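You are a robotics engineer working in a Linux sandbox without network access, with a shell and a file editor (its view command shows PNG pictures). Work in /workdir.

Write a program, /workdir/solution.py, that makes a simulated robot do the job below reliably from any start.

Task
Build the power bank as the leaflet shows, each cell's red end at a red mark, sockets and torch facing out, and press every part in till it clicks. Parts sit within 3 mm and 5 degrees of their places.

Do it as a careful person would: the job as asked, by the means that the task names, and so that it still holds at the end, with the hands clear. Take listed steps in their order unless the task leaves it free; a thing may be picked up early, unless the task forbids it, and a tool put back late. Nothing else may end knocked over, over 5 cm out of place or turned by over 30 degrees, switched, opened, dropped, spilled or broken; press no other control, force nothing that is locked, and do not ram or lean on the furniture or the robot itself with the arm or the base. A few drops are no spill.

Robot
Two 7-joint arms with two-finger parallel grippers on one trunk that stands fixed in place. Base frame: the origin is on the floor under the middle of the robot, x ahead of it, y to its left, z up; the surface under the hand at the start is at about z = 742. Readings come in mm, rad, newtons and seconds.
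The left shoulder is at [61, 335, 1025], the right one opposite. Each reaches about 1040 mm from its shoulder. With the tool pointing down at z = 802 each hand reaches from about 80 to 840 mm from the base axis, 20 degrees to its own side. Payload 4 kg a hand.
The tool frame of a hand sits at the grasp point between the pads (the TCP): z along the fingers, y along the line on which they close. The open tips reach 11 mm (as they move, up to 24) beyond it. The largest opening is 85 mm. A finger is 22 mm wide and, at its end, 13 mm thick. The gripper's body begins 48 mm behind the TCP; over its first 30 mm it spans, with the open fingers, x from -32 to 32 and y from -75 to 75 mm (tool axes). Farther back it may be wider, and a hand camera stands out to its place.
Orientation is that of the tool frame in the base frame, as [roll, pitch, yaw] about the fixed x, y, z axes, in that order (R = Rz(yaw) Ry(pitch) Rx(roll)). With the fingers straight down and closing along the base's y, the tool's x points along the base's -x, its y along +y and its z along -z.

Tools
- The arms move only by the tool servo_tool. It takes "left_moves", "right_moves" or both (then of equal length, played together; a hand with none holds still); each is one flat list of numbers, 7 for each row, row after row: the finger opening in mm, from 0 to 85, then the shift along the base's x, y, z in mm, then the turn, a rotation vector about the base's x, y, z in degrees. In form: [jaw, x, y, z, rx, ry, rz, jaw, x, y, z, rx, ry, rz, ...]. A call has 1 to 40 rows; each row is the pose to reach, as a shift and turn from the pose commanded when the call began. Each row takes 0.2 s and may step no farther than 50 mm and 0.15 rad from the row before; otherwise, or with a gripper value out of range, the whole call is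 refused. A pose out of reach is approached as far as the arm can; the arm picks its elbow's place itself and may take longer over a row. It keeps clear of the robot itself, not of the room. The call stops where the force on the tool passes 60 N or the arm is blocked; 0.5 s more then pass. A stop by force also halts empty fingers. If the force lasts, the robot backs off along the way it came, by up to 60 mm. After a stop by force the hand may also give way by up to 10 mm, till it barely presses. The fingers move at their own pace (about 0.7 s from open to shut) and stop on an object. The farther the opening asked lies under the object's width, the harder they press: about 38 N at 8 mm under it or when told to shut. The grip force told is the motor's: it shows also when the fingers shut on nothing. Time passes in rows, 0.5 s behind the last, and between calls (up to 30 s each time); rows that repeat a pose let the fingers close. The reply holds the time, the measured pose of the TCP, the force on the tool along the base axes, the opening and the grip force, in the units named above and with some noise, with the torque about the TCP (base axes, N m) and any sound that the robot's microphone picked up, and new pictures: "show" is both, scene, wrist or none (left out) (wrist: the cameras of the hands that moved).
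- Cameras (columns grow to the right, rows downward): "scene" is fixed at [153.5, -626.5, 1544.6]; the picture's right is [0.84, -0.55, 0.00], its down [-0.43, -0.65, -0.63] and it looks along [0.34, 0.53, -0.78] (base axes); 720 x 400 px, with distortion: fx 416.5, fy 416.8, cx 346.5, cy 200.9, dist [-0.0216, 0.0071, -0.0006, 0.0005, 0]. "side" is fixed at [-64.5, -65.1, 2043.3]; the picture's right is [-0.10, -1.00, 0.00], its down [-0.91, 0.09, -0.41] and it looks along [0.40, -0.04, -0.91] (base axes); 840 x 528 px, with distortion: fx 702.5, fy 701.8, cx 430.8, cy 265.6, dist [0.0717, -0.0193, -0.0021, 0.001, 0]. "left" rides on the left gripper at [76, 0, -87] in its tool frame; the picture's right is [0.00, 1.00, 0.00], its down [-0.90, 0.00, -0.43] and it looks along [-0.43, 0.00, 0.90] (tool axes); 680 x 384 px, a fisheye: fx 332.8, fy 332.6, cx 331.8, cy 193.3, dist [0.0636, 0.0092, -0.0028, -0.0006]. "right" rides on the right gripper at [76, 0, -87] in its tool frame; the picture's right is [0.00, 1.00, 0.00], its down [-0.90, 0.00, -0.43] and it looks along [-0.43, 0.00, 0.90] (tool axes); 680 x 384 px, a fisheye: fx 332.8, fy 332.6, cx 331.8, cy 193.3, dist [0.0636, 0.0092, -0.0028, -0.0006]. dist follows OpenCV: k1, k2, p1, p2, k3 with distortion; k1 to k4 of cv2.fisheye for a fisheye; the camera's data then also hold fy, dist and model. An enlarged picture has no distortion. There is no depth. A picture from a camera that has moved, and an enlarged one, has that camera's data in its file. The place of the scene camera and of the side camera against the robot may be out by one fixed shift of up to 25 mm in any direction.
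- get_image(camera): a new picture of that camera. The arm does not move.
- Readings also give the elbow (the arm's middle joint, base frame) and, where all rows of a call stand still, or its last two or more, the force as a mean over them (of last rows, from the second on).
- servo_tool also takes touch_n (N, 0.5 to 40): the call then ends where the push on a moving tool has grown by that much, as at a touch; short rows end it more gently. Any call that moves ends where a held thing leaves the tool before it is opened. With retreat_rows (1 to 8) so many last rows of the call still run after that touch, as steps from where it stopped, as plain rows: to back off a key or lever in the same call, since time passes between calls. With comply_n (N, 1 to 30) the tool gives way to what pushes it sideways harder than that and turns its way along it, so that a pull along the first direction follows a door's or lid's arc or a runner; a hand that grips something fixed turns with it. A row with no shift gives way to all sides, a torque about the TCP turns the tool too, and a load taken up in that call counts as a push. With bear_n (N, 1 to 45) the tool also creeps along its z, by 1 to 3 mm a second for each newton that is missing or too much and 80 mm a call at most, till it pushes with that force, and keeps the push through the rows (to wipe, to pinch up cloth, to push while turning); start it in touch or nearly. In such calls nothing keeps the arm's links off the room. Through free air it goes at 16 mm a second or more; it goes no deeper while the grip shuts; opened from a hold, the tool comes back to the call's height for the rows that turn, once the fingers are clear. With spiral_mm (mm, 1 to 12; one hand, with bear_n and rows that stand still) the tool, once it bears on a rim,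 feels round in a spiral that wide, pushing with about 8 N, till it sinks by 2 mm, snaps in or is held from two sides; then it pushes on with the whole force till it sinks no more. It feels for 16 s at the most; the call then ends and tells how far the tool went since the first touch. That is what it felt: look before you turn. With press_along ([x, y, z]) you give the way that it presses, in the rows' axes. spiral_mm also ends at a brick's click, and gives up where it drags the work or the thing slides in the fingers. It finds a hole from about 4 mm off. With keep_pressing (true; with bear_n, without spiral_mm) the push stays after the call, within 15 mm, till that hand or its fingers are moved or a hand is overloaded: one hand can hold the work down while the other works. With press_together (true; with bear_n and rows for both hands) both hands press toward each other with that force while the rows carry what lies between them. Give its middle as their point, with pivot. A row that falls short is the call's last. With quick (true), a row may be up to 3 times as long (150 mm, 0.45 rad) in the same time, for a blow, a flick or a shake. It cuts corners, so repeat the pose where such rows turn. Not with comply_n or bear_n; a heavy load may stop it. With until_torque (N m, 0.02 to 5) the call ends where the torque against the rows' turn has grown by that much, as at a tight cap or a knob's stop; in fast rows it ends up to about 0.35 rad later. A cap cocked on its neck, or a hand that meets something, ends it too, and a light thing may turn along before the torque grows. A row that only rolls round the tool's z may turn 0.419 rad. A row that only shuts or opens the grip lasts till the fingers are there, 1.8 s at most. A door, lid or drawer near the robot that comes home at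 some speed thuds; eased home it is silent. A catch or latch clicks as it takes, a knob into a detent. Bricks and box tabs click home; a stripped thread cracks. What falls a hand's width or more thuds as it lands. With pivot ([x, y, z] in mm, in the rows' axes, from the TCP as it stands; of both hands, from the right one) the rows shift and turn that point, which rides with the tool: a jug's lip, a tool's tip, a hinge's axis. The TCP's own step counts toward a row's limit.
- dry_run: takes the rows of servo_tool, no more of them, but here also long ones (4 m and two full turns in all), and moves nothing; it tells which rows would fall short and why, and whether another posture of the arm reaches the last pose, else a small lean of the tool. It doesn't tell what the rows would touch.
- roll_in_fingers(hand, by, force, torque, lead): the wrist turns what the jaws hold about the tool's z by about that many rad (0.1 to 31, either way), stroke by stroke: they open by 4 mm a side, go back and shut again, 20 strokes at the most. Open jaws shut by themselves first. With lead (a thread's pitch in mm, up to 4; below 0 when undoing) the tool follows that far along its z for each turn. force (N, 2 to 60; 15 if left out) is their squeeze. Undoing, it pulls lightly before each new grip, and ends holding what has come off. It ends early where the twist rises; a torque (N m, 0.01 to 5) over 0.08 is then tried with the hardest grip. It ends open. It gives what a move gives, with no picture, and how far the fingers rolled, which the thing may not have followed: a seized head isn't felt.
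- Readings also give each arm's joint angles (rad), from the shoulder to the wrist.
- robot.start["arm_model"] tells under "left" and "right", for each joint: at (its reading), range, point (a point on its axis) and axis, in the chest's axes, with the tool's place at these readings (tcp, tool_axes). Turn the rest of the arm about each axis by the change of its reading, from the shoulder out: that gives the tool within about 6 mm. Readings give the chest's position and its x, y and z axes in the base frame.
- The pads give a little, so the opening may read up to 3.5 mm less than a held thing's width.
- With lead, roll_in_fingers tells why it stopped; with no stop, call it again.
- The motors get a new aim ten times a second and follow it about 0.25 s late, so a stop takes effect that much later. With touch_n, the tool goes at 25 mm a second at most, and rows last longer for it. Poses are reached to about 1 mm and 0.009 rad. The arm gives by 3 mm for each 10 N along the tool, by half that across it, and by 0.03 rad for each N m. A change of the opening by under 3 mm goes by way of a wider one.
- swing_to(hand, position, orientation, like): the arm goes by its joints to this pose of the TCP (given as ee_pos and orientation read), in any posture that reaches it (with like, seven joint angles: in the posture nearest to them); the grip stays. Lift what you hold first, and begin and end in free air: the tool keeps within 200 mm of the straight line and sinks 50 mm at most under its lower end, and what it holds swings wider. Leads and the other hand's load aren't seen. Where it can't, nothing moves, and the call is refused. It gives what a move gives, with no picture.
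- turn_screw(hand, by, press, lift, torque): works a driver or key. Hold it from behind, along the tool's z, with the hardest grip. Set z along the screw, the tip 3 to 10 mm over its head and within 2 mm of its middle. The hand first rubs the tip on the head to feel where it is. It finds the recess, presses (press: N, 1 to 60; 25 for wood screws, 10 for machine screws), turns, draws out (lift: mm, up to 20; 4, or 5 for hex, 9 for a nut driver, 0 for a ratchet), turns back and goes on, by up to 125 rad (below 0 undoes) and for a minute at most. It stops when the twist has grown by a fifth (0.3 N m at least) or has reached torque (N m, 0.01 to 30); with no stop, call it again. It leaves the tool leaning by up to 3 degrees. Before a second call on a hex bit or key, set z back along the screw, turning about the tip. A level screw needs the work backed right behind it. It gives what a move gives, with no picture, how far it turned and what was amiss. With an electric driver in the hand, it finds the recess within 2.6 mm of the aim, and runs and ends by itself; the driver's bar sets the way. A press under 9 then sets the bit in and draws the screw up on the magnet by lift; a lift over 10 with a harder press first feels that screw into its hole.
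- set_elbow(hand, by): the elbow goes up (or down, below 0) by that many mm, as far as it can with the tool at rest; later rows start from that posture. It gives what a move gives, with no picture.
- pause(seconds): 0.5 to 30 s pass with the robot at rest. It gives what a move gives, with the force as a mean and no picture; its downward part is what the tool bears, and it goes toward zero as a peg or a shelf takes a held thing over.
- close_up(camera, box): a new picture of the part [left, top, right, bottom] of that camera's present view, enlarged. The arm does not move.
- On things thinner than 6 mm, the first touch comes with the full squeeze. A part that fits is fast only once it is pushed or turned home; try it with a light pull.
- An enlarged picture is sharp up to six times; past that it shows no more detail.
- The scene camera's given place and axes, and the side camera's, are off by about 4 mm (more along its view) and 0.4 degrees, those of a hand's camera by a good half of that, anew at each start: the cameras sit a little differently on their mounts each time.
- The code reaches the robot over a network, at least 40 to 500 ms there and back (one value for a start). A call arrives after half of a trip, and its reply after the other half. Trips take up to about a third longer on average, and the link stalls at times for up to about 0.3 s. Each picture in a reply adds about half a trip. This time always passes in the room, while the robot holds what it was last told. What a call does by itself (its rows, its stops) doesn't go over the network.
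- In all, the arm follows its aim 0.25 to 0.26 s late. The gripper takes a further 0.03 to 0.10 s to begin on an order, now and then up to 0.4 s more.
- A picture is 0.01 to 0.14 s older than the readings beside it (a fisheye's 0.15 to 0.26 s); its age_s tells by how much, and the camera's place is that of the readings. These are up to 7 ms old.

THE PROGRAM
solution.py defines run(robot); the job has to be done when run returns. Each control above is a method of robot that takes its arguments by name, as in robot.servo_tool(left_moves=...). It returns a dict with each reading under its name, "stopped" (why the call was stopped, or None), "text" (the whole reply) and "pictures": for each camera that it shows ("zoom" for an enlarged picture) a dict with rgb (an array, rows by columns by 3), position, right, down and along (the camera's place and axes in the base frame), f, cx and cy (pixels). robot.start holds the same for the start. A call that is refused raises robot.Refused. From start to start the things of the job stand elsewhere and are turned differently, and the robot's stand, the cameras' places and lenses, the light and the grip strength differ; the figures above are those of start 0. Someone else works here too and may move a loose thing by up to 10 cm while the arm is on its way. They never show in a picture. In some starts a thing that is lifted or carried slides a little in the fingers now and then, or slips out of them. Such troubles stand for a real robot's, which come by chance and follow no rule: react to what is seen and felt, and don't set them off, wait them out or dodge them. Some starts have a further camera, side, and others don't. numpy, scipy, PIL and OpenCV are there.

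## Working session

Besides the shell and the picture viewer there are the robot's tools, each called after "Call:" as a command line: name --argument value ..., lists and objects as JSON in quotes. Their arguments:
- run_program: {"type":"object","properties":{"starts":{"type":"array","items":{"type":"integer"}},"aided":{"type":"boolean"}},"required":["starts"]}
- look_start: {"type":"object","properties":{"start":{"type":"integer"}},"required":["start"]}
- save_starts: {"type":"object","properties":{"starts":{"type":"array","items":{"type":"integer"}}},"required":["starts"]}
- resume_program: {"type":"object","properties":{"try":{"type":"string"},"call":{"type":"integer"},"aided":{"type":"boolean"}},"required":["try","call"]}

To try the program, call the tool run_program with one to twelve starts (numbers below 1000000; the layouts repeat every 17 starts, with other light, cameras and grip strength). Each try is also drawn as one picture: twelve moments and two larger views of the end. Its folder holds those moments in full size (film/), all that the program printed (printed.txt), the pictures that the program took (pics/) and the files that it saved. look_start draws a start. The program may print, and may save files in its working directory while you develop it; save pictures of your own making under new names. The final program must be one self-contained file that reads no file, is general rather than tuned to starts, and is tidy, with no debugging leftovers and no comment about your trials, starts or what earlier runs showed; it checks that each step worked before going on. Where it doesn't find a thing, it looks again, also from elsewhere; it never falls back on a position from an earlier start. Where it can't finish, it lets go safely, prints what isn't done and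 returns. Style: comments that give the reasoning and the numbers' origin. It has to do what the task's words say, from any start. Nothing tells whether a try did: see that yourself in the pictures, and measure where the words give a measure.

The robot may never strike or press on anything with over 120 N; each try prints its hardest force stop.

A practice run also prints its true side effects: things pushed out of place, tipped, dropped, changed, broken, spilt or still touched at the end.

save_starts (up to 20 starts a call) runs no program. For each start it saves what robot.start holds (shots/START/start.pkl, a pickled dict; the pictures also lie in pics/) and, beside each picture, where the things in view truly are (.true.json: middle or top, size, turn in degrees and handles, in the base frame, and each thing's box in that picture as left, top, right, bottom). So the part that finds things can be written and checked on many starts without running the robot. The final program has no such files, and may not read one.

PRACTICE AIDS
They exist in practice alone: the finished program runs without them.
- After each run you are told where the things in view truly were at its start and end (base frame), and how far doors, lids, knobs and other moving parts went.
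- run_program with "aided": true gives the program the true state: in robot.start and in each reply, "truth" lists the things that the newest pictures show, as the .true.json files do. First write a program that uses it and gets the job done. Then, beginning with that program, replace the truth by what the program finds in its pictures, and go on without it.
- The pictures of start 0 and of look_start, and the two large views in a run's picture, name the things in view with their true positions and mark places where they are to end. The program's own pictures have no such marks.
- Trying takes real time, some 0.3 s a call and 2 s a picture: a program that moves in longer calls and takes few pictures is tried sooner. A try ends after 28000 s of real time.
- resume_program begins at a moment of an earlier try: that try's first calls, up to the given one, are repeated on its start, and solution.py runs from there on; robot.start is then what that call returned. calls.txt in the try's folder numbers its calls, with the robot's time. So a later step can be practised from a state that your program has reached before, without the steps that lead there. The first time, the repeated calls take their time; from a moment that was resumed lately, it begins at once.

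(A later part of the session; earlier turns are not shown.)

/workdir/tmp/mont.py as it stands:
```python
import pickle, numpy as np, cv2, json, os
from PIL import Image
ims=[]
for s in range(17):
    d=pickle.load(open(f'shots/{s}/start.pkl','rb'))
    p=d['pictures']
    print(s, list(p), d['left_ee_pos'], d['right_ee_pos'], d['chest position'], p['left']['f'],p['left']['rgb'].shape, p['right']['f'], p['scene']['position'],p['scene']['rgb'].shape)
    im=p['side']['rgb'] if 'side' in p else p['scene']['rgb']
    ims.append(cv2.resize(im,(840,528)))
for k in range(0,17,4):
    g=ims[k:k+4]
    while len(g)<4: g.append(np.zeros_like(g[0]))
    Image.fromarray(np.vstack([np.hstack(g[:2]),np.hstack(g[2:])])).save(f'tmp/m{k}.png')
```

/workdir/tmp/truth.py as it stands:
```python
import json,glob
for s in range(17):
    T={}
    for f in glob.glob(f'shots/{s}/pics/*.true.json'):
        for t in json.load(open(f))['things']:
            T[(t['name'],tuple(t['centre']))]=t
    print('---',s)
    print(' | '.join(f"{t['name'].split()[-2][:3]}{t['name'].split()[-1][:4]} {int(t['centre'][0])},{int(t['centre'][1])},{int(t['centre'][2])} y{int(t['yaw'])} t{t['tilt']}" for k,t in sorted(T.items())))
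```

```bash
cd /workdir && python3 tmp/truth.py | head -150; cat solution.py | head -150
```

```text
--- 0
socbloc 482,-447,747 y51 t0 | botshel 385,-175,751 y-150 t0 | topshel 494,-336,752 y158 t0 | chadisp 338,-269,747 y-103 t0 | grecell 365,139,757 y-28 t10 | grecell 398,325,749 y-3 t177 | grecell 424,111,755 y-103 t0 | grecell 467,191,755 y77 t87 | grecell 473,100,755 y-103 t0 | grecell 521,89,755 y77 t0 | grecell 522,180,758 y148 t0 | grecell 629,131,751 y-113 t0 | chaboar 392,-451,747 y-134 t0 | celdeck 510,-110,756 y-90 t0 | boadeck 596,-121,751 y-89 t0 | yeltorc 503,-214,748 y-10 t0
--- 1
socbloc 564,-349,747 y161 t0 | botshel 339,-66,751 y-90 t0 | topshel 455,-400,752 y-130 t0 | chadisp 320,-192,747 y-83 t0 | grecell 301,210,755 y1 t8 | grecell 309,50,751 y-11 t0 | grecell 327,354,749 y20 t163 | grecell 380,120,755 y-90 t0 | grecell 437,92,757 y69 t7 | grecell 463,221,758 y-129 t2 | grecell 566,196,751 y-43 t0 | grecell 579,109,751 y5 t0 | chaboar 414,-253,747 y138 t0 | celdeck 452,-63,756 y-88 t0 | boadeck 558,3,751 y88 t0 | yeltorc 533,-133,748 y-99 t0
--- 2
socbloc 404,-75,747 y15 t0 | botshel 347,-56,751 y88 t0 | topshel 514,-299,752 y14 t0 | chadisp 364,-299,747 y-122 t0 | grecell 350,319,749 y129 t0 | grecell 373,185,755 y-89 t0 | grecell 375,95,755 y-89 t0 | grecell 423,186,755 y91 t0 | grecell 425,96,755 y-89 t0 | grecell 514,11,751 y22 t36 | grecell 529,245,754 y47 t6 | grecell 640,169,751 y-24 t0 | chaboar 600,-198,747 y47 t0 | celdeck 466,-86,756 y90 t0 | boadeck 603,28,751 y-91 t0 | yeltorc 467,-200,748 y99 t0
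--- 3
socbloc 275,89,747 y126 t0 | botshel 350,22,751 y-98 t0 | topshel 641,-241,751 y39 t1 | chadisp 417,-248,747 y-151 t0 | grecell 319,207,755 y-98 t0 | grecell 330,296,755 y-98 t0 | grecell 380,290,755 y82 t0 | grecell 387,180,755 y57 t0 | grecell 444,113,751 y-4 t0 | grecell 444,276,758 y127 t2 | grecell 467,187,755 y82 t0 | grecell 567,181,751 y32 t0 | chaboar 339,-304,747 y9 t0 | celdeck 457,-2,756 y-111 t0 | boadeck 568,28,751 y-91 t0 | yeltorc 409,-112,748 y26 t0
--- 4
socbloc 467,-388,745 y113 t0 | botshel 251,-150,751 y-81 t0 | topshel 437,-209,752 y65 t0 | chadisp 345,-18,747 y59 t0 | grecell 241,236,753 y134 t5 | grecell 259,152,755 y-117 t8 | grecell 335,191,755 y-96 t0 | grecell 371,404,749 y138 t148 | grecell 384,185,755 y-96 t0 | grecell 394,275,755 y84 t0 | grecell 417,128,754 y-91 t6 | grecell 465,312,755 y163 t0 | chaboar 328,-319,747 y103 t0 | celdeck 421,-7,756 y-92 t0 | boadeck 527,11,751 y-87 t0 | yeltorc 325,-126,748 y40 t0
--- 5
socbloc 494,-391,745 y52 t0 | botshel 282,-20,751 y-99 t0 | topshel 484,-294,752 y-33 t0 | chadisp 358,-334,747 y-20 t0 | grecell 255,251,756 y153 t9 | grecell 280,170,755 y-90 t0 | grecell 302,409,749 y-145 t0 | grecell 308,363,749 y-10 t13 | grecell 330,170,755 y-90 t0 | grecell 358,311,755 y-85 t7 | grecell 380,170,755 y-90 t0 | grecell 530,98,751 y178 t0 | chaboar 276,-187,747 y15 t0 | celdeck 425,-62,756 y84 t0 | boadeck 524,-10,751 y-98 t0 | yeltorc 412,-163,748 y-88 t0
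--- 6
socbloc 511,-50,747 y13 t0 | botshel 298,47,751 y-95 t0 | topshel 431,-188,752 y121 t0 | chadisp 355,-76,747 y-166 t0 | grecell 282,281,753 y-157 t5 | grecell 324,475,749 y-66 t0 | grecell 380,270,755 y-90 t0 | grecell 380,392,755 y90 t23 | grecell 432,288,757 y119 t11 | grecell 436,402,755 y70 t4 | grecell 480,270,755 y90 t0 | grecell 599,399,751 y-142 t0 | chaboar 381,156,747 y-102 t0 | celdeck 468,129,756 y-80 t0 | boadeck 571,195,751 y-96 t0 | yeltorc 384,1,748 y-103 t0
--- 7
socbloc 302,-428,745 y116 t0 | botshel 320,-58,751 y-94 t0 | topshel 505,-298,752 y-95 t0 | chadisp 315,-218,747 y157 t0 | grecell 225,-58,751 y134 t0 | grecell 253,221,751 y-48 t0 | grecell 334,64,751 y0 t0 | grecell 371,165,757 y-52 t64 | grecell 393,235,755 y86 t0 | grecell 443,232,755 y86 t0 | grecell 461,188,755 y-7 t107 | grecell 519,84,751 y-170 t0 | chaboar 378,-305,747 y-154 t0 | celdeck 405,-165,756 y85 t0 | boadeck 521,-76,751 y-97 t0 | yeltorc 392,-43,748 y104 t0
--- 8
socbloc 276,-218,747 y-81 t0 | botshel 260,45,751 y-100 t0 | topshel 507,-146,752 y-91 t0 | chadisp 385,-148,747 y162 t0 | grecell 234,424,749 y72 t0 | grecell 255,217,755 y-95 t0 | grecell 304,212,755 y-95 t0 | grecell 312,302,755 y85 t0 | grecell 356,240,757 y122 t5 | grecell 380,421,749 y-7 t0 | grecell 536,227,751 y-125 t0 | grecell 546,410,750 y54 t2 | chaboar 264,-115,747 y-30 t0 | celdeck 396,50,756 y-97 t0 | boadeck 520,76,751 y-94 t0 | yeltorc 432,-73,748 y-120 t0
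--- 9
socbloc 563,-217,747 y-172 t0 | botshel 356,-22,751 y-72 t0 | topshel 536,-335,752 y-150 t0 | chadisp 457,-6,747 y145 t0 | grecell 282,107,751 y-166 t0 | grecell 291,313,755 y94 t0 | grecell 344,273,757 y61 t3 | grecell 371,191,755 y-87 t0 | grecell 416,284,755 y93 t0 | grecell 421,194,755 y-87 t0 | grecell 438,69,751 y80 t0 | grecell 590,232,751 y169 t0 | chaboar 346,-395,745 y-18 t0 | celdeck 554,-102,756 y-155 t0 | boadeck 586,66,751 y-62 t0 | yeltorc 373,-215,748 y-5 t0
--- 10
socbloc 462,-392,745 y125 t0 | botshel 326,0,751 y-94 t0 | topshel 512,-184,752 y-102 t0 | chadisp 299,-342,747 y-137 t0 | grecell 229,314,751 y91 t0 | grecell 241,18,751 y-11 t0 | grecell 305,96,751 y155 t170 | grecell 330,260,755 y90 t0 | grecell 380,170,755 y-90 t0 | grecell 402,286,755 y84 t68 | grecell 430,170,755 y90 t0 | grecell 491,230,751 y-39 t0 | chaboar 315,-257,747 y138 t0 | celdeck 407,3,756 y-89 t0 | boadeck 538,49,751 y-91 t0 | yeltorc 299,-144,748 y17 t0
--- 11
socbloc 656,49,747 y63 t0 | botshel 392,18,751 y159 t0 | topshel 458,-282,752 y68 t0 | chadisp 353,-427,745 y-67 t0 | grecell 343,163,755 y-133 t9 | grecell 353,315,755 y-15 t7 | grecell 415,188,758 y-110 t0 | grecell 428,267,755 y87 t0 | grecell 474,175,755 y-93 t0 | grecell 496,274,757 y120 t28 | grecell 585,123,751 y110 t156 | grecell 625,149,751 y-154 t0 | chaboar 370,-116,747 y-90 t0 | celdeck 510,-10,756 y-90 t0 | boadeck 620,-116,751 y96 t0 | yeltorc 376,-287,748 y86 t0
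--- 12
socbloc 443,-111,747 y173 t0 | botshel 406,22,751 y-75 t0 | topshel 591,-179,752 y-54 t0 | chadisp 389,-233,747 y-10 t0 | grecell 375,140,751 y-18 t0 | grecell 397,347,755 y96 t98 | grecell 424,363,755 y85 t1 | grecell 437,230,755 y78 t90 | grecell 465,269,755 y-96 t0 | grecell 473,358,755 y84 t0 | grecell 587,215,751 y108 t94 | grecell 603,252,751 y-88 t0 | chaboar 562,-312,747 y-64 t0 | celdeck 518,72,756 y-98 t0 | boadeck 634,81,751 y-104 t0 | yeltorc 373,-184,748 y-64 t0
--- 13
socbloc 371,-319,747 y-137 t0 | botshel 324,-35,751 y10 t0 | topshel 541,-163,752 y-172 t0 | chadisp 383,-372,746 y136 t4 | grecell 291,186,751 y90 t0 | grecell 347,275,755 y-85 t0 | grecell 384,156,755 y95 t45 | grecell 397,279,755 y95 t0 | grecell 458,284,758 y26 t0 | grecell 501,215,758 y-16 t0 | grecell 513,98,751 y155 t0 | grecell 606,149,751 y-104 t29 | chaboar 482,-245,747 y178 t0 | celdeck 445,-17,756 y-89 t0 | boadeck 595,12,751 y-91 t0 | yeltorc 317,-138,748 y55 t0
--- 14
socbloc 439,11,747 y-64 t0 | botshel 397,-96,751 y-95 t0 | topshel 417,-268,752 y177 t0 | chadisp 553,-322,747 y20 t0 | grecell 334,234,753 y164 t5 | grecell 346,134,754 y57 t9 | grecell 430,120,755 y-90 t0 | grecell 466,323,749 y6 t0 | grecell 480,120,755 y-90 t0 | grecell 480,210,755 y90 t0 | grecell 552,265,754 y-136 t7 | grecell 597,59,751 y52 t45 | chaboar 597,-392,747 y156 t0 | celdeck 664,135,756 y-104 t0 | boadeck 635,-67,751 y-88 t0 | yeltorc 558,-122,748 y170 t0
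--- 15
socbloc 367,-40,747 y102 t0 | botshel 440,8,751 y91 t0 | topshel 439,-328,752 y-150 t0 | chadisp 312,-226,747 y158 t0 | grecell 296,44,751 y-14 t0 | grecell 304,270,756 y-142 t10 | grecell 377,277,755 y95 t0 | grecell 385,187,755 y-85 t0 | grecell 426,281,755 y95 t0 | grecell 434,192,755 y-85 t0 | grecell 476,286,755 y-85 t0 | grecell 499,139,754 y-79 t5 | chaboar 308,-130,747 y-120 t0 | celdeck 566,-36,756 y0 t0 | boadeck 572,109,751 y-101 t0 | yeltorc 475,-179,748 y171 t0
--- 16
socbloc 386,-439,745 y-2 t0 | botshel 482,-27,751 y5 t0 | topshel 531,-319,752 y-99 t0 | chadisp 456,-112,747 y102 t0 | grecell 332,207,751 y-102 t0 | grecell 399,83,755 y179 t0 | grecell 430,210,755 y90 t0 | grecell 468,32,751 y-5 t0 | grecell 480,120,755 y-90 t0 | grecell 480,210,755 y90 t0 | grecell 564,116,755 y-172 t7 | grecell 572,167,754 y152 t5 | chaboar 354,-5,747 y66 t0 | celdeck 625,-311,756 y91 t0 | boadeck 613,-29,751 y-101 t0 | yeltorc 428,-316,748 y110 t0
import pickle as _pk, time as _tm
class Rec:
    """development only: wraps the robot and keeps every call and reply"""
    def __init__(s,robot):
        s._r=robot; s.start=robot.start; s.Refused=robot.Refused; s.log=[('start',{},s._slim(robot.start))]; s.t0=_tm.time()
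    def _slim(s,r):
        r=dict(r)
        if 'pictures' in r: r['pictures']={c:{k:v for k,v in p.items() if k!='rgb'} for c,p in r['pictures'].items()}
        return r
    def __getattr__(s,n):
        f=getattr(s._r,n)
        def call(**k):
            t=_tm.time(); r=f(**k); q=s._slim(r); q['real']=_tm.time()-t; s.log.append((n,k,q)); return r
        return call
    def save(s):
        _pk.dump(s.log,open('log.pkl','wb')); print('real time',round(_tm.time()-s.t0))
import numpy as np, pickle
from scipy.spatial.transform import Rotation as Rot
from PIL import Image
np.set_printoptions(precision=2,suppress=True,linewidth=160)
DOWN=np.diag([-1.,1,-1])
def Rz(a):
    c,s=np.cos(np.radians(a)),np.sin(np.radians(a));return np.array([[c,-s,0],[s,c,0],[0,0,1]])
def wrap(a): return (a+180)%360-180
def tip(w): return np.interp(w,[0,18,30,40,51,65,75,85],[24,24.2,23.7,22.4,20.8,17.6,14.6,10.9])
class Arm:
    def __init__(s,bot,side):
        s.b=bot;s.side=side;s.jaw=85
    def g(s,k): return np.array(s.b.s[s.side+'_'+k])
    @property
    def p(s): return s.g('ee_pos')
    @property
    def R(s): return Rot.from_euler('xyz',s.g('orientation')).as_matrix()
    @property
    def yaw(s): return np.degrees(np.arctan2(-s.R[1,0],-s.R[0,0]))
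    def q7(s,pos,yaw):
        sh=np.array([61,335 if s.side=='left' else -335]);az=np.degrees(np.arctan2(pos[1]-sh[1],pos[0]-sh[0]))
        return wrap(180+yaw-az+15*(1 if s.side=='right' else .5))
    def rows(s,rows,**k):
        r=s.b.r.servo_tool(**{s.side+'_moves':[float(x) for x in np.ravel(rows)]},**k);s.b.s=r
        extra=[l for l in r['text'].split('\n') if not l.startswith(('left','right','chest','clock'))]
        if extra: print('      >>',extra)
        return r
    def go(s,pos,yaw,jaw=None,step=35,hold=1,**k):
        if jaw is not None: s.jaw=jaw
        d=np.array(pos)-s.p
        dy=wrap(yaw-s.yaw);want=s.q7(pos,yaw)-np.degrees(s.g('joint angles')[6])*(1 if s.side=='right' else -1)
        if abs(dy)>5: dy+=360*round((want-dy)/360)
        rest=Rot.from_matrix(Rz(-dy)@Rz(yaw)@DOWN@s.R.T).as_rotvec()
        n=int(max(np.linalg.norm(d)/step,abs(dy)/8+np.linalg.norm(rest)/.1))+1
        rows=[[s.jaw,*(d*i/n),*Rot.from_matrix(Rz(dy*i/n)@Rot.from_rotvec(rest*i/n).as_matrix()).as_rotvec(degrees=True)] for i in range(1,n+1)]
        if n+hold>40:
            s.rows(rows[:n//2]);return s.go(pos,yaw,step=step,hold=hold,**k)
        r=s.rows(rows+rows[-1:]*hold,**k)
        0 and print('  go',s.side,np.round(pos,1),round(yaw),'err',s.p-pos,round(wrap(s.yaw-yaw),2),'F',s.g('force'),'w',s.g('opening'))
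        return r
    def grip(s,w,**k):
        s.jaw=w;r=s.rows([[w,0,0,0,0,0,0]]*2,**k);print('  grip',w,s.g('opening'),s.g('gripper_force'),s.p,s.g('force'));return r
    def shift(s,d,n=1,**k):
        return s.rows([[s.jaw,*(np.array(d)*i/n),0,0,0] for i in range(1,n+1)]+[[s.jaw,*d,0,0,0]]*(0 if 'touch_n' in k else 2),**k)
    def probe(s,fmax,step=1.5):
        tot=0
        for i in range(25):
            r=s.shift([0,0,-step]);tot+=step
            f=np.array(r[s.side+'_mean force']);print('    press',s.p,f,s.g('moment'))
            if f[2]>fmax or r['stopped']: break
        return tot
    def look(s,name,box=(200,130,464,384)):
        z=s.b.r.close_up(camera=s.side,box=list(box))['pictures']['zoom'];Image.fromarray(z['rgb']).save(name+'.png');pickle.dump(z,open(name+'.pkl','wb'))
class Bot:
    def __init__(s,r):
        s.r=r;s.s=r.start;s.L=Arm(s,'left');s.R=Arm(s,'right')
def run(robot):
    robot=Rec(robot)
    try: main(robot)
    finally: robot.save()
def pick(a,c,yaw,w_open,w,ztip):
    a.go([c[0],c[1],ztip+tip(w)+50],yaw,jaw=w_open)
    a.go([c[0],c[1],ztip+tip(w)+15],yaw)
    a.go([c[0],c[1],ztip+tip(w)],yaw,step=8)
    a.grip(0)
    a.shift([0,0,50],3)
def main(robot):
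    b=Bot(robot);a=b.R
    r=robot.swing_to(hand='right',position=[450,-250,860],orientation=[np.pi,0,np.pi/2*3],like=[0.2,0.6,0,1.7,0,0.9,-1.7]);b.s=r
    print(r['clock'],r['right_joint angles'],r['right_ee_pos'],r['right_elbow'],r['stopped'])
    cmd=np.array([450,-250,860.])
    def seq(name,steps,n=1,**k):
        nonlocal cmd
        out=[]
        for d in steps:
            d=np.array(d,float);a.rows([[85,*(d*min(1,(i+1)/max(1,n-1))),0,0,0] for i in range(n)],**k);cmd=cmd+d
            out.append(' '.join(f'{x:.1f}' for x in a.p-cmd))
        print(name,' | '.join(out),b.s['clock'])
    seq('zero',[[0,0,0]]*4)
    seq('tiny',[[0.05,0,0]]*8)
    seq('x.3',[[0.3,0,0]]*10)
    seq('y.3',[[0,0.3,0]]*10)
    seq('y-.3',[[0,-0.3,0]]*10)
    seq('z-1',[[0,0,-1]]*10)
    seq('z-4',[[0,0,-4]]*8,2)
    seq('updown',[[0,0,10],[0,0,-10]]*4,3)
    seq('zero',[[0,0,0]]*3,5)
    seq('updown touch',[[0,0,10],[0,0,-10]]*4,4,touch_n=3)
    seq('xy',[[10,0,0],[-10,0,0],[0,10,0],[0,-10,0]]*2,3)
    print(b.s['right_joint angles'])
    r=robot.swing_to(hand='right',position=[550,-50,860],orientation=[np.pi,0,np.pi/2*1],like=[0.5,0.6,0,1.7,0,0.9,1.2]);b.s=r
    print(r['clock'],r['right_joint angles'],r['right_ee_pos'],r['right_elbow'],r['stopped'])
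    for i in range(4):
        a.go([400,-300,830],60);print(b.s['right_joint angles'],b.s['right_elbow'])
        a.go([500,0,830],200);print(b.s['right_joint angles'],b.s['right_elbow'])
```

View /workdir/start0/pics/000_side.png

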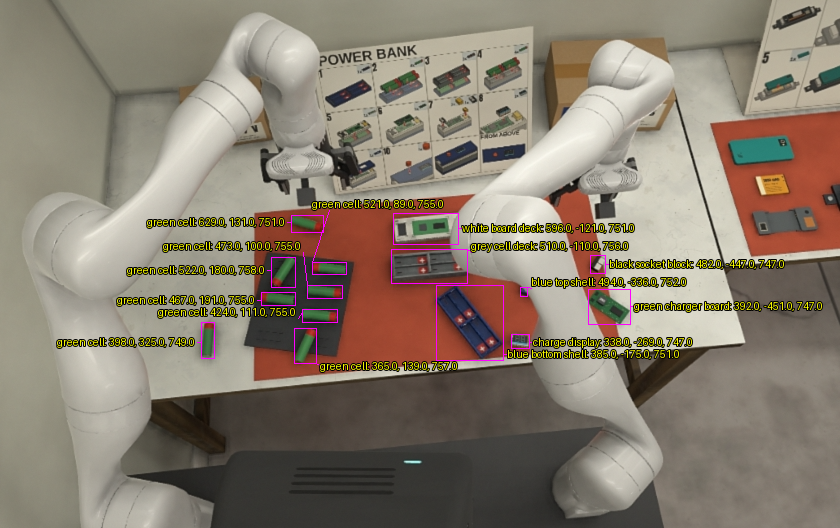

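View /workdir/tmp/m4.png

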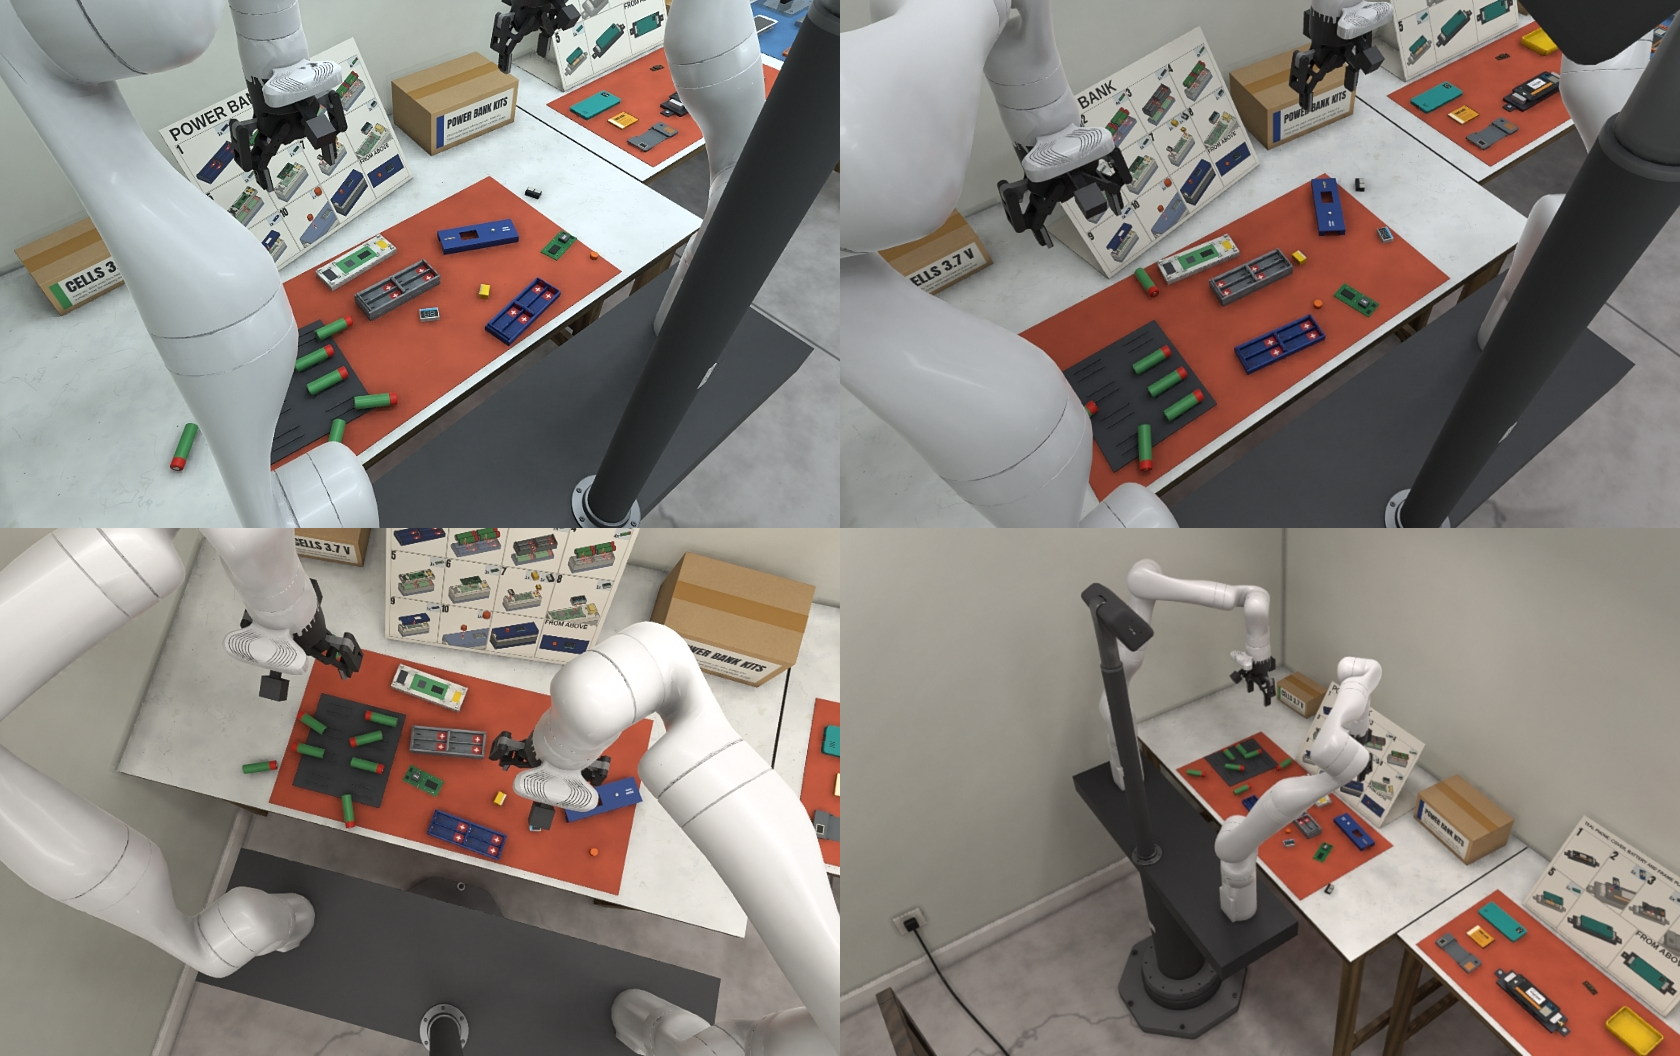

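```bash
cd /workdir && ls runs/004_start0 runs/005_start0 runs/007_start0 runs/008_start0 runs/010_start0; cat dev/main5.py; cat shots/3/pics/*left*.true.json | head -60; ls shots/3 shots/3/pics
```

```text
runs/004_start0:
black_socket_block0.pkl
black_socket_block0.png
black_socket_block1.pkl
black_socket_block1.png
black_socket_block2.pkl
black_socket_block2.png
blue_bottom_shell0.pkl
blue_bottom_shell0.png
blue_bottom_shell1.pkl
blue_bottom_shell1.png
blue_bottom_shell2.pkl
blue_bottom_shell2.png
blue_top_shell0.pkl
blue_top_shell0.png
blue_top_shell1.pkl
blue_top_shell1.png
blue_top_shell2.pkl
blue_top_shell2.png
button0.pkl
button0.png
button1.pkl
button1.png
button2.pkl
button2.png
calls.txt
charge_display0.pkl
charge_display0.png
charge_display1.pkl
charge_display1.png
charge_display2.pkl
charge_display2.png
film
film.png
green_charger_board0.pkl
green_charger_board0.png
green_charger_board1.pkl
green_charger_board1.png
green_charger_board2.pkl
green_charger_board2.png
grey_cell_deck0.pkl
grey_cell_deck0.png
grey_cell_deck1.pkl
grey_cell_deck1.png
grey_cell_deck2.pkl
grey_cell_deck2.png
leaf0.png
leaf1.png
leaf2.png
leaf3.png
pics
printed.txt
solution.py
white_board_deck0.pkl
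white_board_deck0.png
white_board_deck1.pkl
white_board_deck1.png
white_board_deck2.pkl
white_board_deck2.png
yellow_torch0.pkl
yellow_torch0.png
yellow_torch1.pkl
yellow_torch1.png
yellow_torch2.pkl
yellow_torch2.png

runs/005_start0:
cal0_0_0.pkl
cal0_0_0.png
cal130_0_-20.pkl
cal130_0_-20.png
cal135_0_0.pkl
cal135_0_0.png
cal180_-20_0.pkl
cal180_-20_0.png
cal180_0_0.pkl
cal180_0_0.png
cal200_0_20.pkl
cal200_0_20.png
cal225_0_0.pkl
cal225_0_0.png
cal270_0_0.pkl
cal270_0_0.png
cal30_12_0.pkl
cal30_12_0.png
cal45_0_0.pkl
cal45_0_0.png
cal60_-20_0.pkl
cal60_-20_0.png
cal90_0_0.pkl
cal90_0_0.png
calls.txt
film
film.png
log.pkl
pics
printed.txt
solution.py

runs/007_start0:
calls.txt
done0.pkl
done0.png
done1.pkl
done1.png
done2.pkl
done2.png
done3.pkl
done3.png
film
film.png
held0.pkl
held0.png
held1.pkl
held1.png
held2.pkl
held2.png
held3.pkl
held3.png
log.pkl
over0.pkl
over0.png
over1.pkl
over1.png
over2.pkl
over2.png
over3.pkl
over3.png
pics
printed.txt
rel0.pkl
rel0.png
rel1.pkl
rel1.png
rel2.pkl
rel2.png
rel3.pkl
rel3.png
solution.py

runs/008_start0:
calls.txt
done_board.pkl
done_board.png
done_cell0.pkl
done_cell0.png
done_cell1.pkl
done_cell1.png
done_cell2.pkl
done_cell2.png
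done_cell3.pkl
done_cell3.png
done_display.pkl
done_display.png
done_grey.pkl
done_grey.png
done_socket.pkl
done_socket.png
done_torch.pkl
done_torch.png
done_white.pkl
done_white.png
film
film.png
log.pkl
over_board.pkl
over_board.png
over_cell0.pkl
over_cell0.png
over_cell1.pkl
over_cell1.png
over_cell2.pkl
over_cell2.png
over_cell3.pkl
over_cell3.png
over_display.pkl
over_display.png
over_grey.pkl
over_grey.png
over_socket.pkl
over_socket.png
over_torch.pkl
over_torch.png
over_white.pkl
over_white.png
pics
printed.txt
solution.py

runs/010_start0:
all.pkl
all.png
calls.txt
done_board.pkl
done_board.png
done_button.pkl
done_button.png
done_display.pkl
done_display.png
done_socket.pkl
done_socket.png
done_top.pkl
done_top.png
done_torch.pkl
done_torch.png
done_white.pkl
done_white.png
film
film.png
g_board.pkl
g_board.png
log.pkl
pics
printed.txt
solution.py
def main(robot):
    b=Bot(robot);a=b.R
    b.L.go([420,330,1000],0)
    S=np.array([510,-110.5,742]);Y=-89.8
    def at(x,y): return S+Rz(Y)@[x,y,0]
    def probe(a,fmax,step=1,stop=True):
        out=[];h=''
        for i in range(30):
            r=a.shift([0,0,-step])
            f=np.array(r[a.side+'_mean force']);out.append(f"{a.p[2]-742:.1f}/{f[2]:.1f}"+r.get('heard',''))
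            h+=r.get('heard','')
            if f[2]>fmax or r['stopped'] or (stop and h): break
        print('   PRESS',' '.join(out),a.p[:2],f[:2]);return h,f[2]
    def tr(n): print([(t['name'],t['centre'],t['yaw'],t['foot_top_z']) for t in b.s['truth'] if n in t['name']])
    def press(x,z,fmax,stop=True,y=0):
        t=at(x,y);print('press at',x,y)
        a.go([t[0],t[1],742+z+24+15],Y+180,jaw=0);a.go([t[0],t[1],742+z+24+6],Y+180)
        a.shift([0,0,-12],8,touch_n=1.5);h,f=probe(a,fmax,1 if fmax<12 else 1.5,stop);a.shift([0,0,f/2+15],3);return h
    def part(a,name,c,y,gy,wo,w,ztip,xy,ztop,hold=35):
        t=at(*xy)
        off=gy+min((0,180),key=lambda o:max(abs(a.q7(c,y+o+gy)),abs(a.q7(t,Y+o+gy))))
        print('PART',name,off)
        a.go([c[0],c[1],830],y+off,jaw=wo)
        if name=='board':
            a.go([c[0],c[1],775],y+off);a.go([c[0],c[1],770],y+off);a.shift([0,0,-12],8,touch_n=2);a.grip(0);a.look('g_board',(230,130,434,334));a.shift([0,0,50],3)
        else: pick(a,c,y+off,wo,w,ztip)
        a.go([t[0],t[1],840],Y+off)
        z=742+ztop+tip(w)+ztip-742
        a.go([t[0],t[1],z+20],Y+off);a.go([t[0],t[1],z+10],Y+off)
        a.go([t[0],t[1],z-3],Y+off,step=1.5,touch_n=1.5,hold=0);print('touch at',a.p[2]-z)
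        if hold: probe(a,hold)
        a.grip(w+8)
        a.shift([0,0,25],2)
        a.look('done_'+name,(180,60,484,320))
    part(a,'white',[596.3,-121],-89,0,64,51,742+3,(0,0),22,20)
    press(0,36,20,False)
    for x in (-30,-44,44,-59):
        if 'pop' in press(x,38,25): break
    press(0,36,20,False)
    part(a,'board',[392,-451],-134,0,44,36,742,(0,0),36,0)
    press(-16,47,10)
    part(a,'socket',[482,-447],51,0,42,30,749,(-59,0),36,0)
    press(-59,47,10)
    part(a,'torch',[503,-214],-10,0,34,24,749,(60,0),36,0)
    press(60,48,10)
    part(a,'display',[338,-269],-103,0,33,21,745,(18,0),41,0)
    press(18,51,10)
    press(18,51,25,False)
    press(60,48,25,False)
    press(-59,47,25,False)
    a.shift([0,0,50],3);a.look('all',(180,0,484,260))
    part(a,'top',[494,-336],158,0,64,51,742+5,(0,0),36,25)
    part(a,'button',[546,-208.9],30,0,26,14,742+3,(-27,0),52,15)
{"time_s": 0.0, "things": [{"name": "blue bottom shell", "centre": [350.0, 22.0, 751.0], "size": [148.0, 51.0, 18.0], "yaw": -98.0, "tilt": 0, "foot_top_z": [742.0, 760.0], "box": [32, -71, 172, 28]}, {"name": "green cell", "centre": [330.0, 296.0, 755.0], "size": [65.0, 18.0, 18.0], "yaw": -98.0, "tilt": 0, "foot_top_z": [746.0, 764.0], "box": [312, -85, 382, -58]}, {"name": "green cell", "centre": [380.0, 290.0, 755.0], "size": [65.0, 18.0, 18.0], "yaw": 82.0, "tilt": 0, "foot_top_z": [746.0, 764.0], "box": [305, -36, 374, -9]}, {"name": "green cell", "centre": [444.0, 276.0, 758.0], "size": [65.0, 18.0, 18.0], "yaw": 127.0, "tilt": 2, "foot_top_z": [747.0, 768.0], "box": [295, 15, 357, 67]}, {"name": "green cell", "centre": [567.0, 181.0, 751.0], "size": [65.0, 18.0, 18.0], "yaw": 32.0, "tilt": 0, "foot_top_z": [742.0, 760.0], "box": [219, 128, 266, 182]}, {"name": "grey cell deck", "centre": [457.0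, -2.0, 756.0], "size": [148.0, 51.0, 28.0], "yaw": -111.0, "tilt": 0, "foot_top_z": [742.0, 770.0], "box": [30, 17, 158, 124]}, {"name": "green cell", "centre": [319.0, 207.0, 755.0], "size": [65.0, 18.0, 18.0], "yaw": -98.0, "tilt": 0, "foot_top_z": [746.0, 764.0], "box": [218, -95, 289, -62]}, {"name": "green cell", "centre": [387.0, 180.0, 755.0], "size": [65.0, 18.0, 18.0], "yaw": 57.0, "tilt": 0, "foot_top_z": [746.0, 764.0], "box": [194, -38, 263, 16]}, {"name": "green cell", "centre": [444.0, 113.0, 751.0], "size": [65.0, 18.0, 18.0], "yaw": -4.0, "tilt": 0, "foot_top_z": [742.0, 760.0], "box": [159, 17, 190, 81]}, {"name": "green cell", "centre": [467.0, 187.0, 755.0], "size": [65.0, 18.0, 18.0], "yaw": 82.0, "tilt": 0, "foot_top_z": [746.0, 764.0], "box": [207, 52, 273, 81]}, {"name": "white board deck", "centre": [568.0, 28.0, 751.0], "size": [148.0, 51.0, 18.0], "yaw": -91.0, "tilt": 0, "foot_top_z": [742.0, 760.0], "box": [76, 133, 188, 181]}, {"name": "green charger board", "centre": [339.0, -304.0, 747.0], "size": [76.0, 36.0, 11.0], "yaw": 9.0, "tilt": 0, "foot_top_z": [742.0, 753.0], "box": [-66, -8, -29, 59]}, {"name": "black socket block", "centre": [275.0, 89.0, 747.0], "size": [18.0, 30.0, 11.0], "yaw": 126.0, "tilt": 0, "foot_top_z": [742.0, 753.0], "box": [126, -120, 173, -76]}, {"name": "yellow torch", "centre": [409.0, -112.0, 748.0], "size": [16.0, 24.0, 12.0], "yaw": 26.0, "tilt": 0, "foot_top_z": [742.0, 754.0], "box": [13, 33, 39, 61]}, {"name": "charge display", "centre": [417.0, -248.0, 747.0], "size": [32.0, 21.0, 10.0], "yaw": -151.0, "tilt": 0, "foot_top_z": [742.0, 752.0], "box": [-42, 51, -15, 88]}, {"name": "blue top shell", "centre": [641.0, -241.0, 751.0], "size": [148.0, 51.0, 20.0], "yaw": 39.0, "tilt": 1, "foot_top_z": [740.0, 763.0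], "box": [-23, 161, 51, 250]}]}shots/3:
pics
start.pkl

shots/3/pics:
000_left.json
000_left.png
000_left.true.json
000_right.json
000_right.png
000_right.true.json
000_scene.json
000_scene.png
000_scene.true.json
000_side.json
000_side.png
000_side.true.json
```

```bash
cd /workdir && cat dev/mont.py && R=runs/004_start0 && python3 dev/mont.py tmp/a.png 4 420 $R/blue_bottom_shell0.png $R/grey_cell_deck0.png $R/white_board_deck0.png $R/blue_top_shell0.png $R/green_charger_board1.png $R/black_socket_block1.png $R/yellow_torch1.png $R/charge_display1.png $R/button1.png $R/black_socket_block2.png $R/yellow_torch2.png $R/charge_display2.png; R=runs/007_start0; S=runs/008_start0; T=runs/010_start0; python3 dev/mont.py tmp/b.png 4 420 $R/held0.png $R/over1.png $R/rel2.png $R/done3.png $S/over_grey.png $S/over_white.png $S/over_board.png $S/over_socket.png $T/g_board.png $T/all.png $T/done_top.png $T/done_button.png
```

```text
import sys
from PIL import Image, ImageDraw
out,cols,size=sys.argv[1],int(sys.argv[2]),int(sys.argv[3]);fs=sys.argv[4:]
ims=[Image.open(f).convert('RGB') for f in fs]
h=int(size*max(a.height/a.width for a in ims))
rows=(len(fs)+cols-1)//cols
im=Image.new('RGB',(cols*size,rows*h))
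for i,(f,a) in enumerate(zip(fs,ims)):
    a=a.resize((size,int(size*a.height/a.width)),Image.LANCZOS)
    ImageDraw.Draw(a).text((3,3),f.split('/')[-1],fill=(0,255,255))
    im.paste(a,(size*(i%cols),h*(i//cols)))
im.save(out)
```

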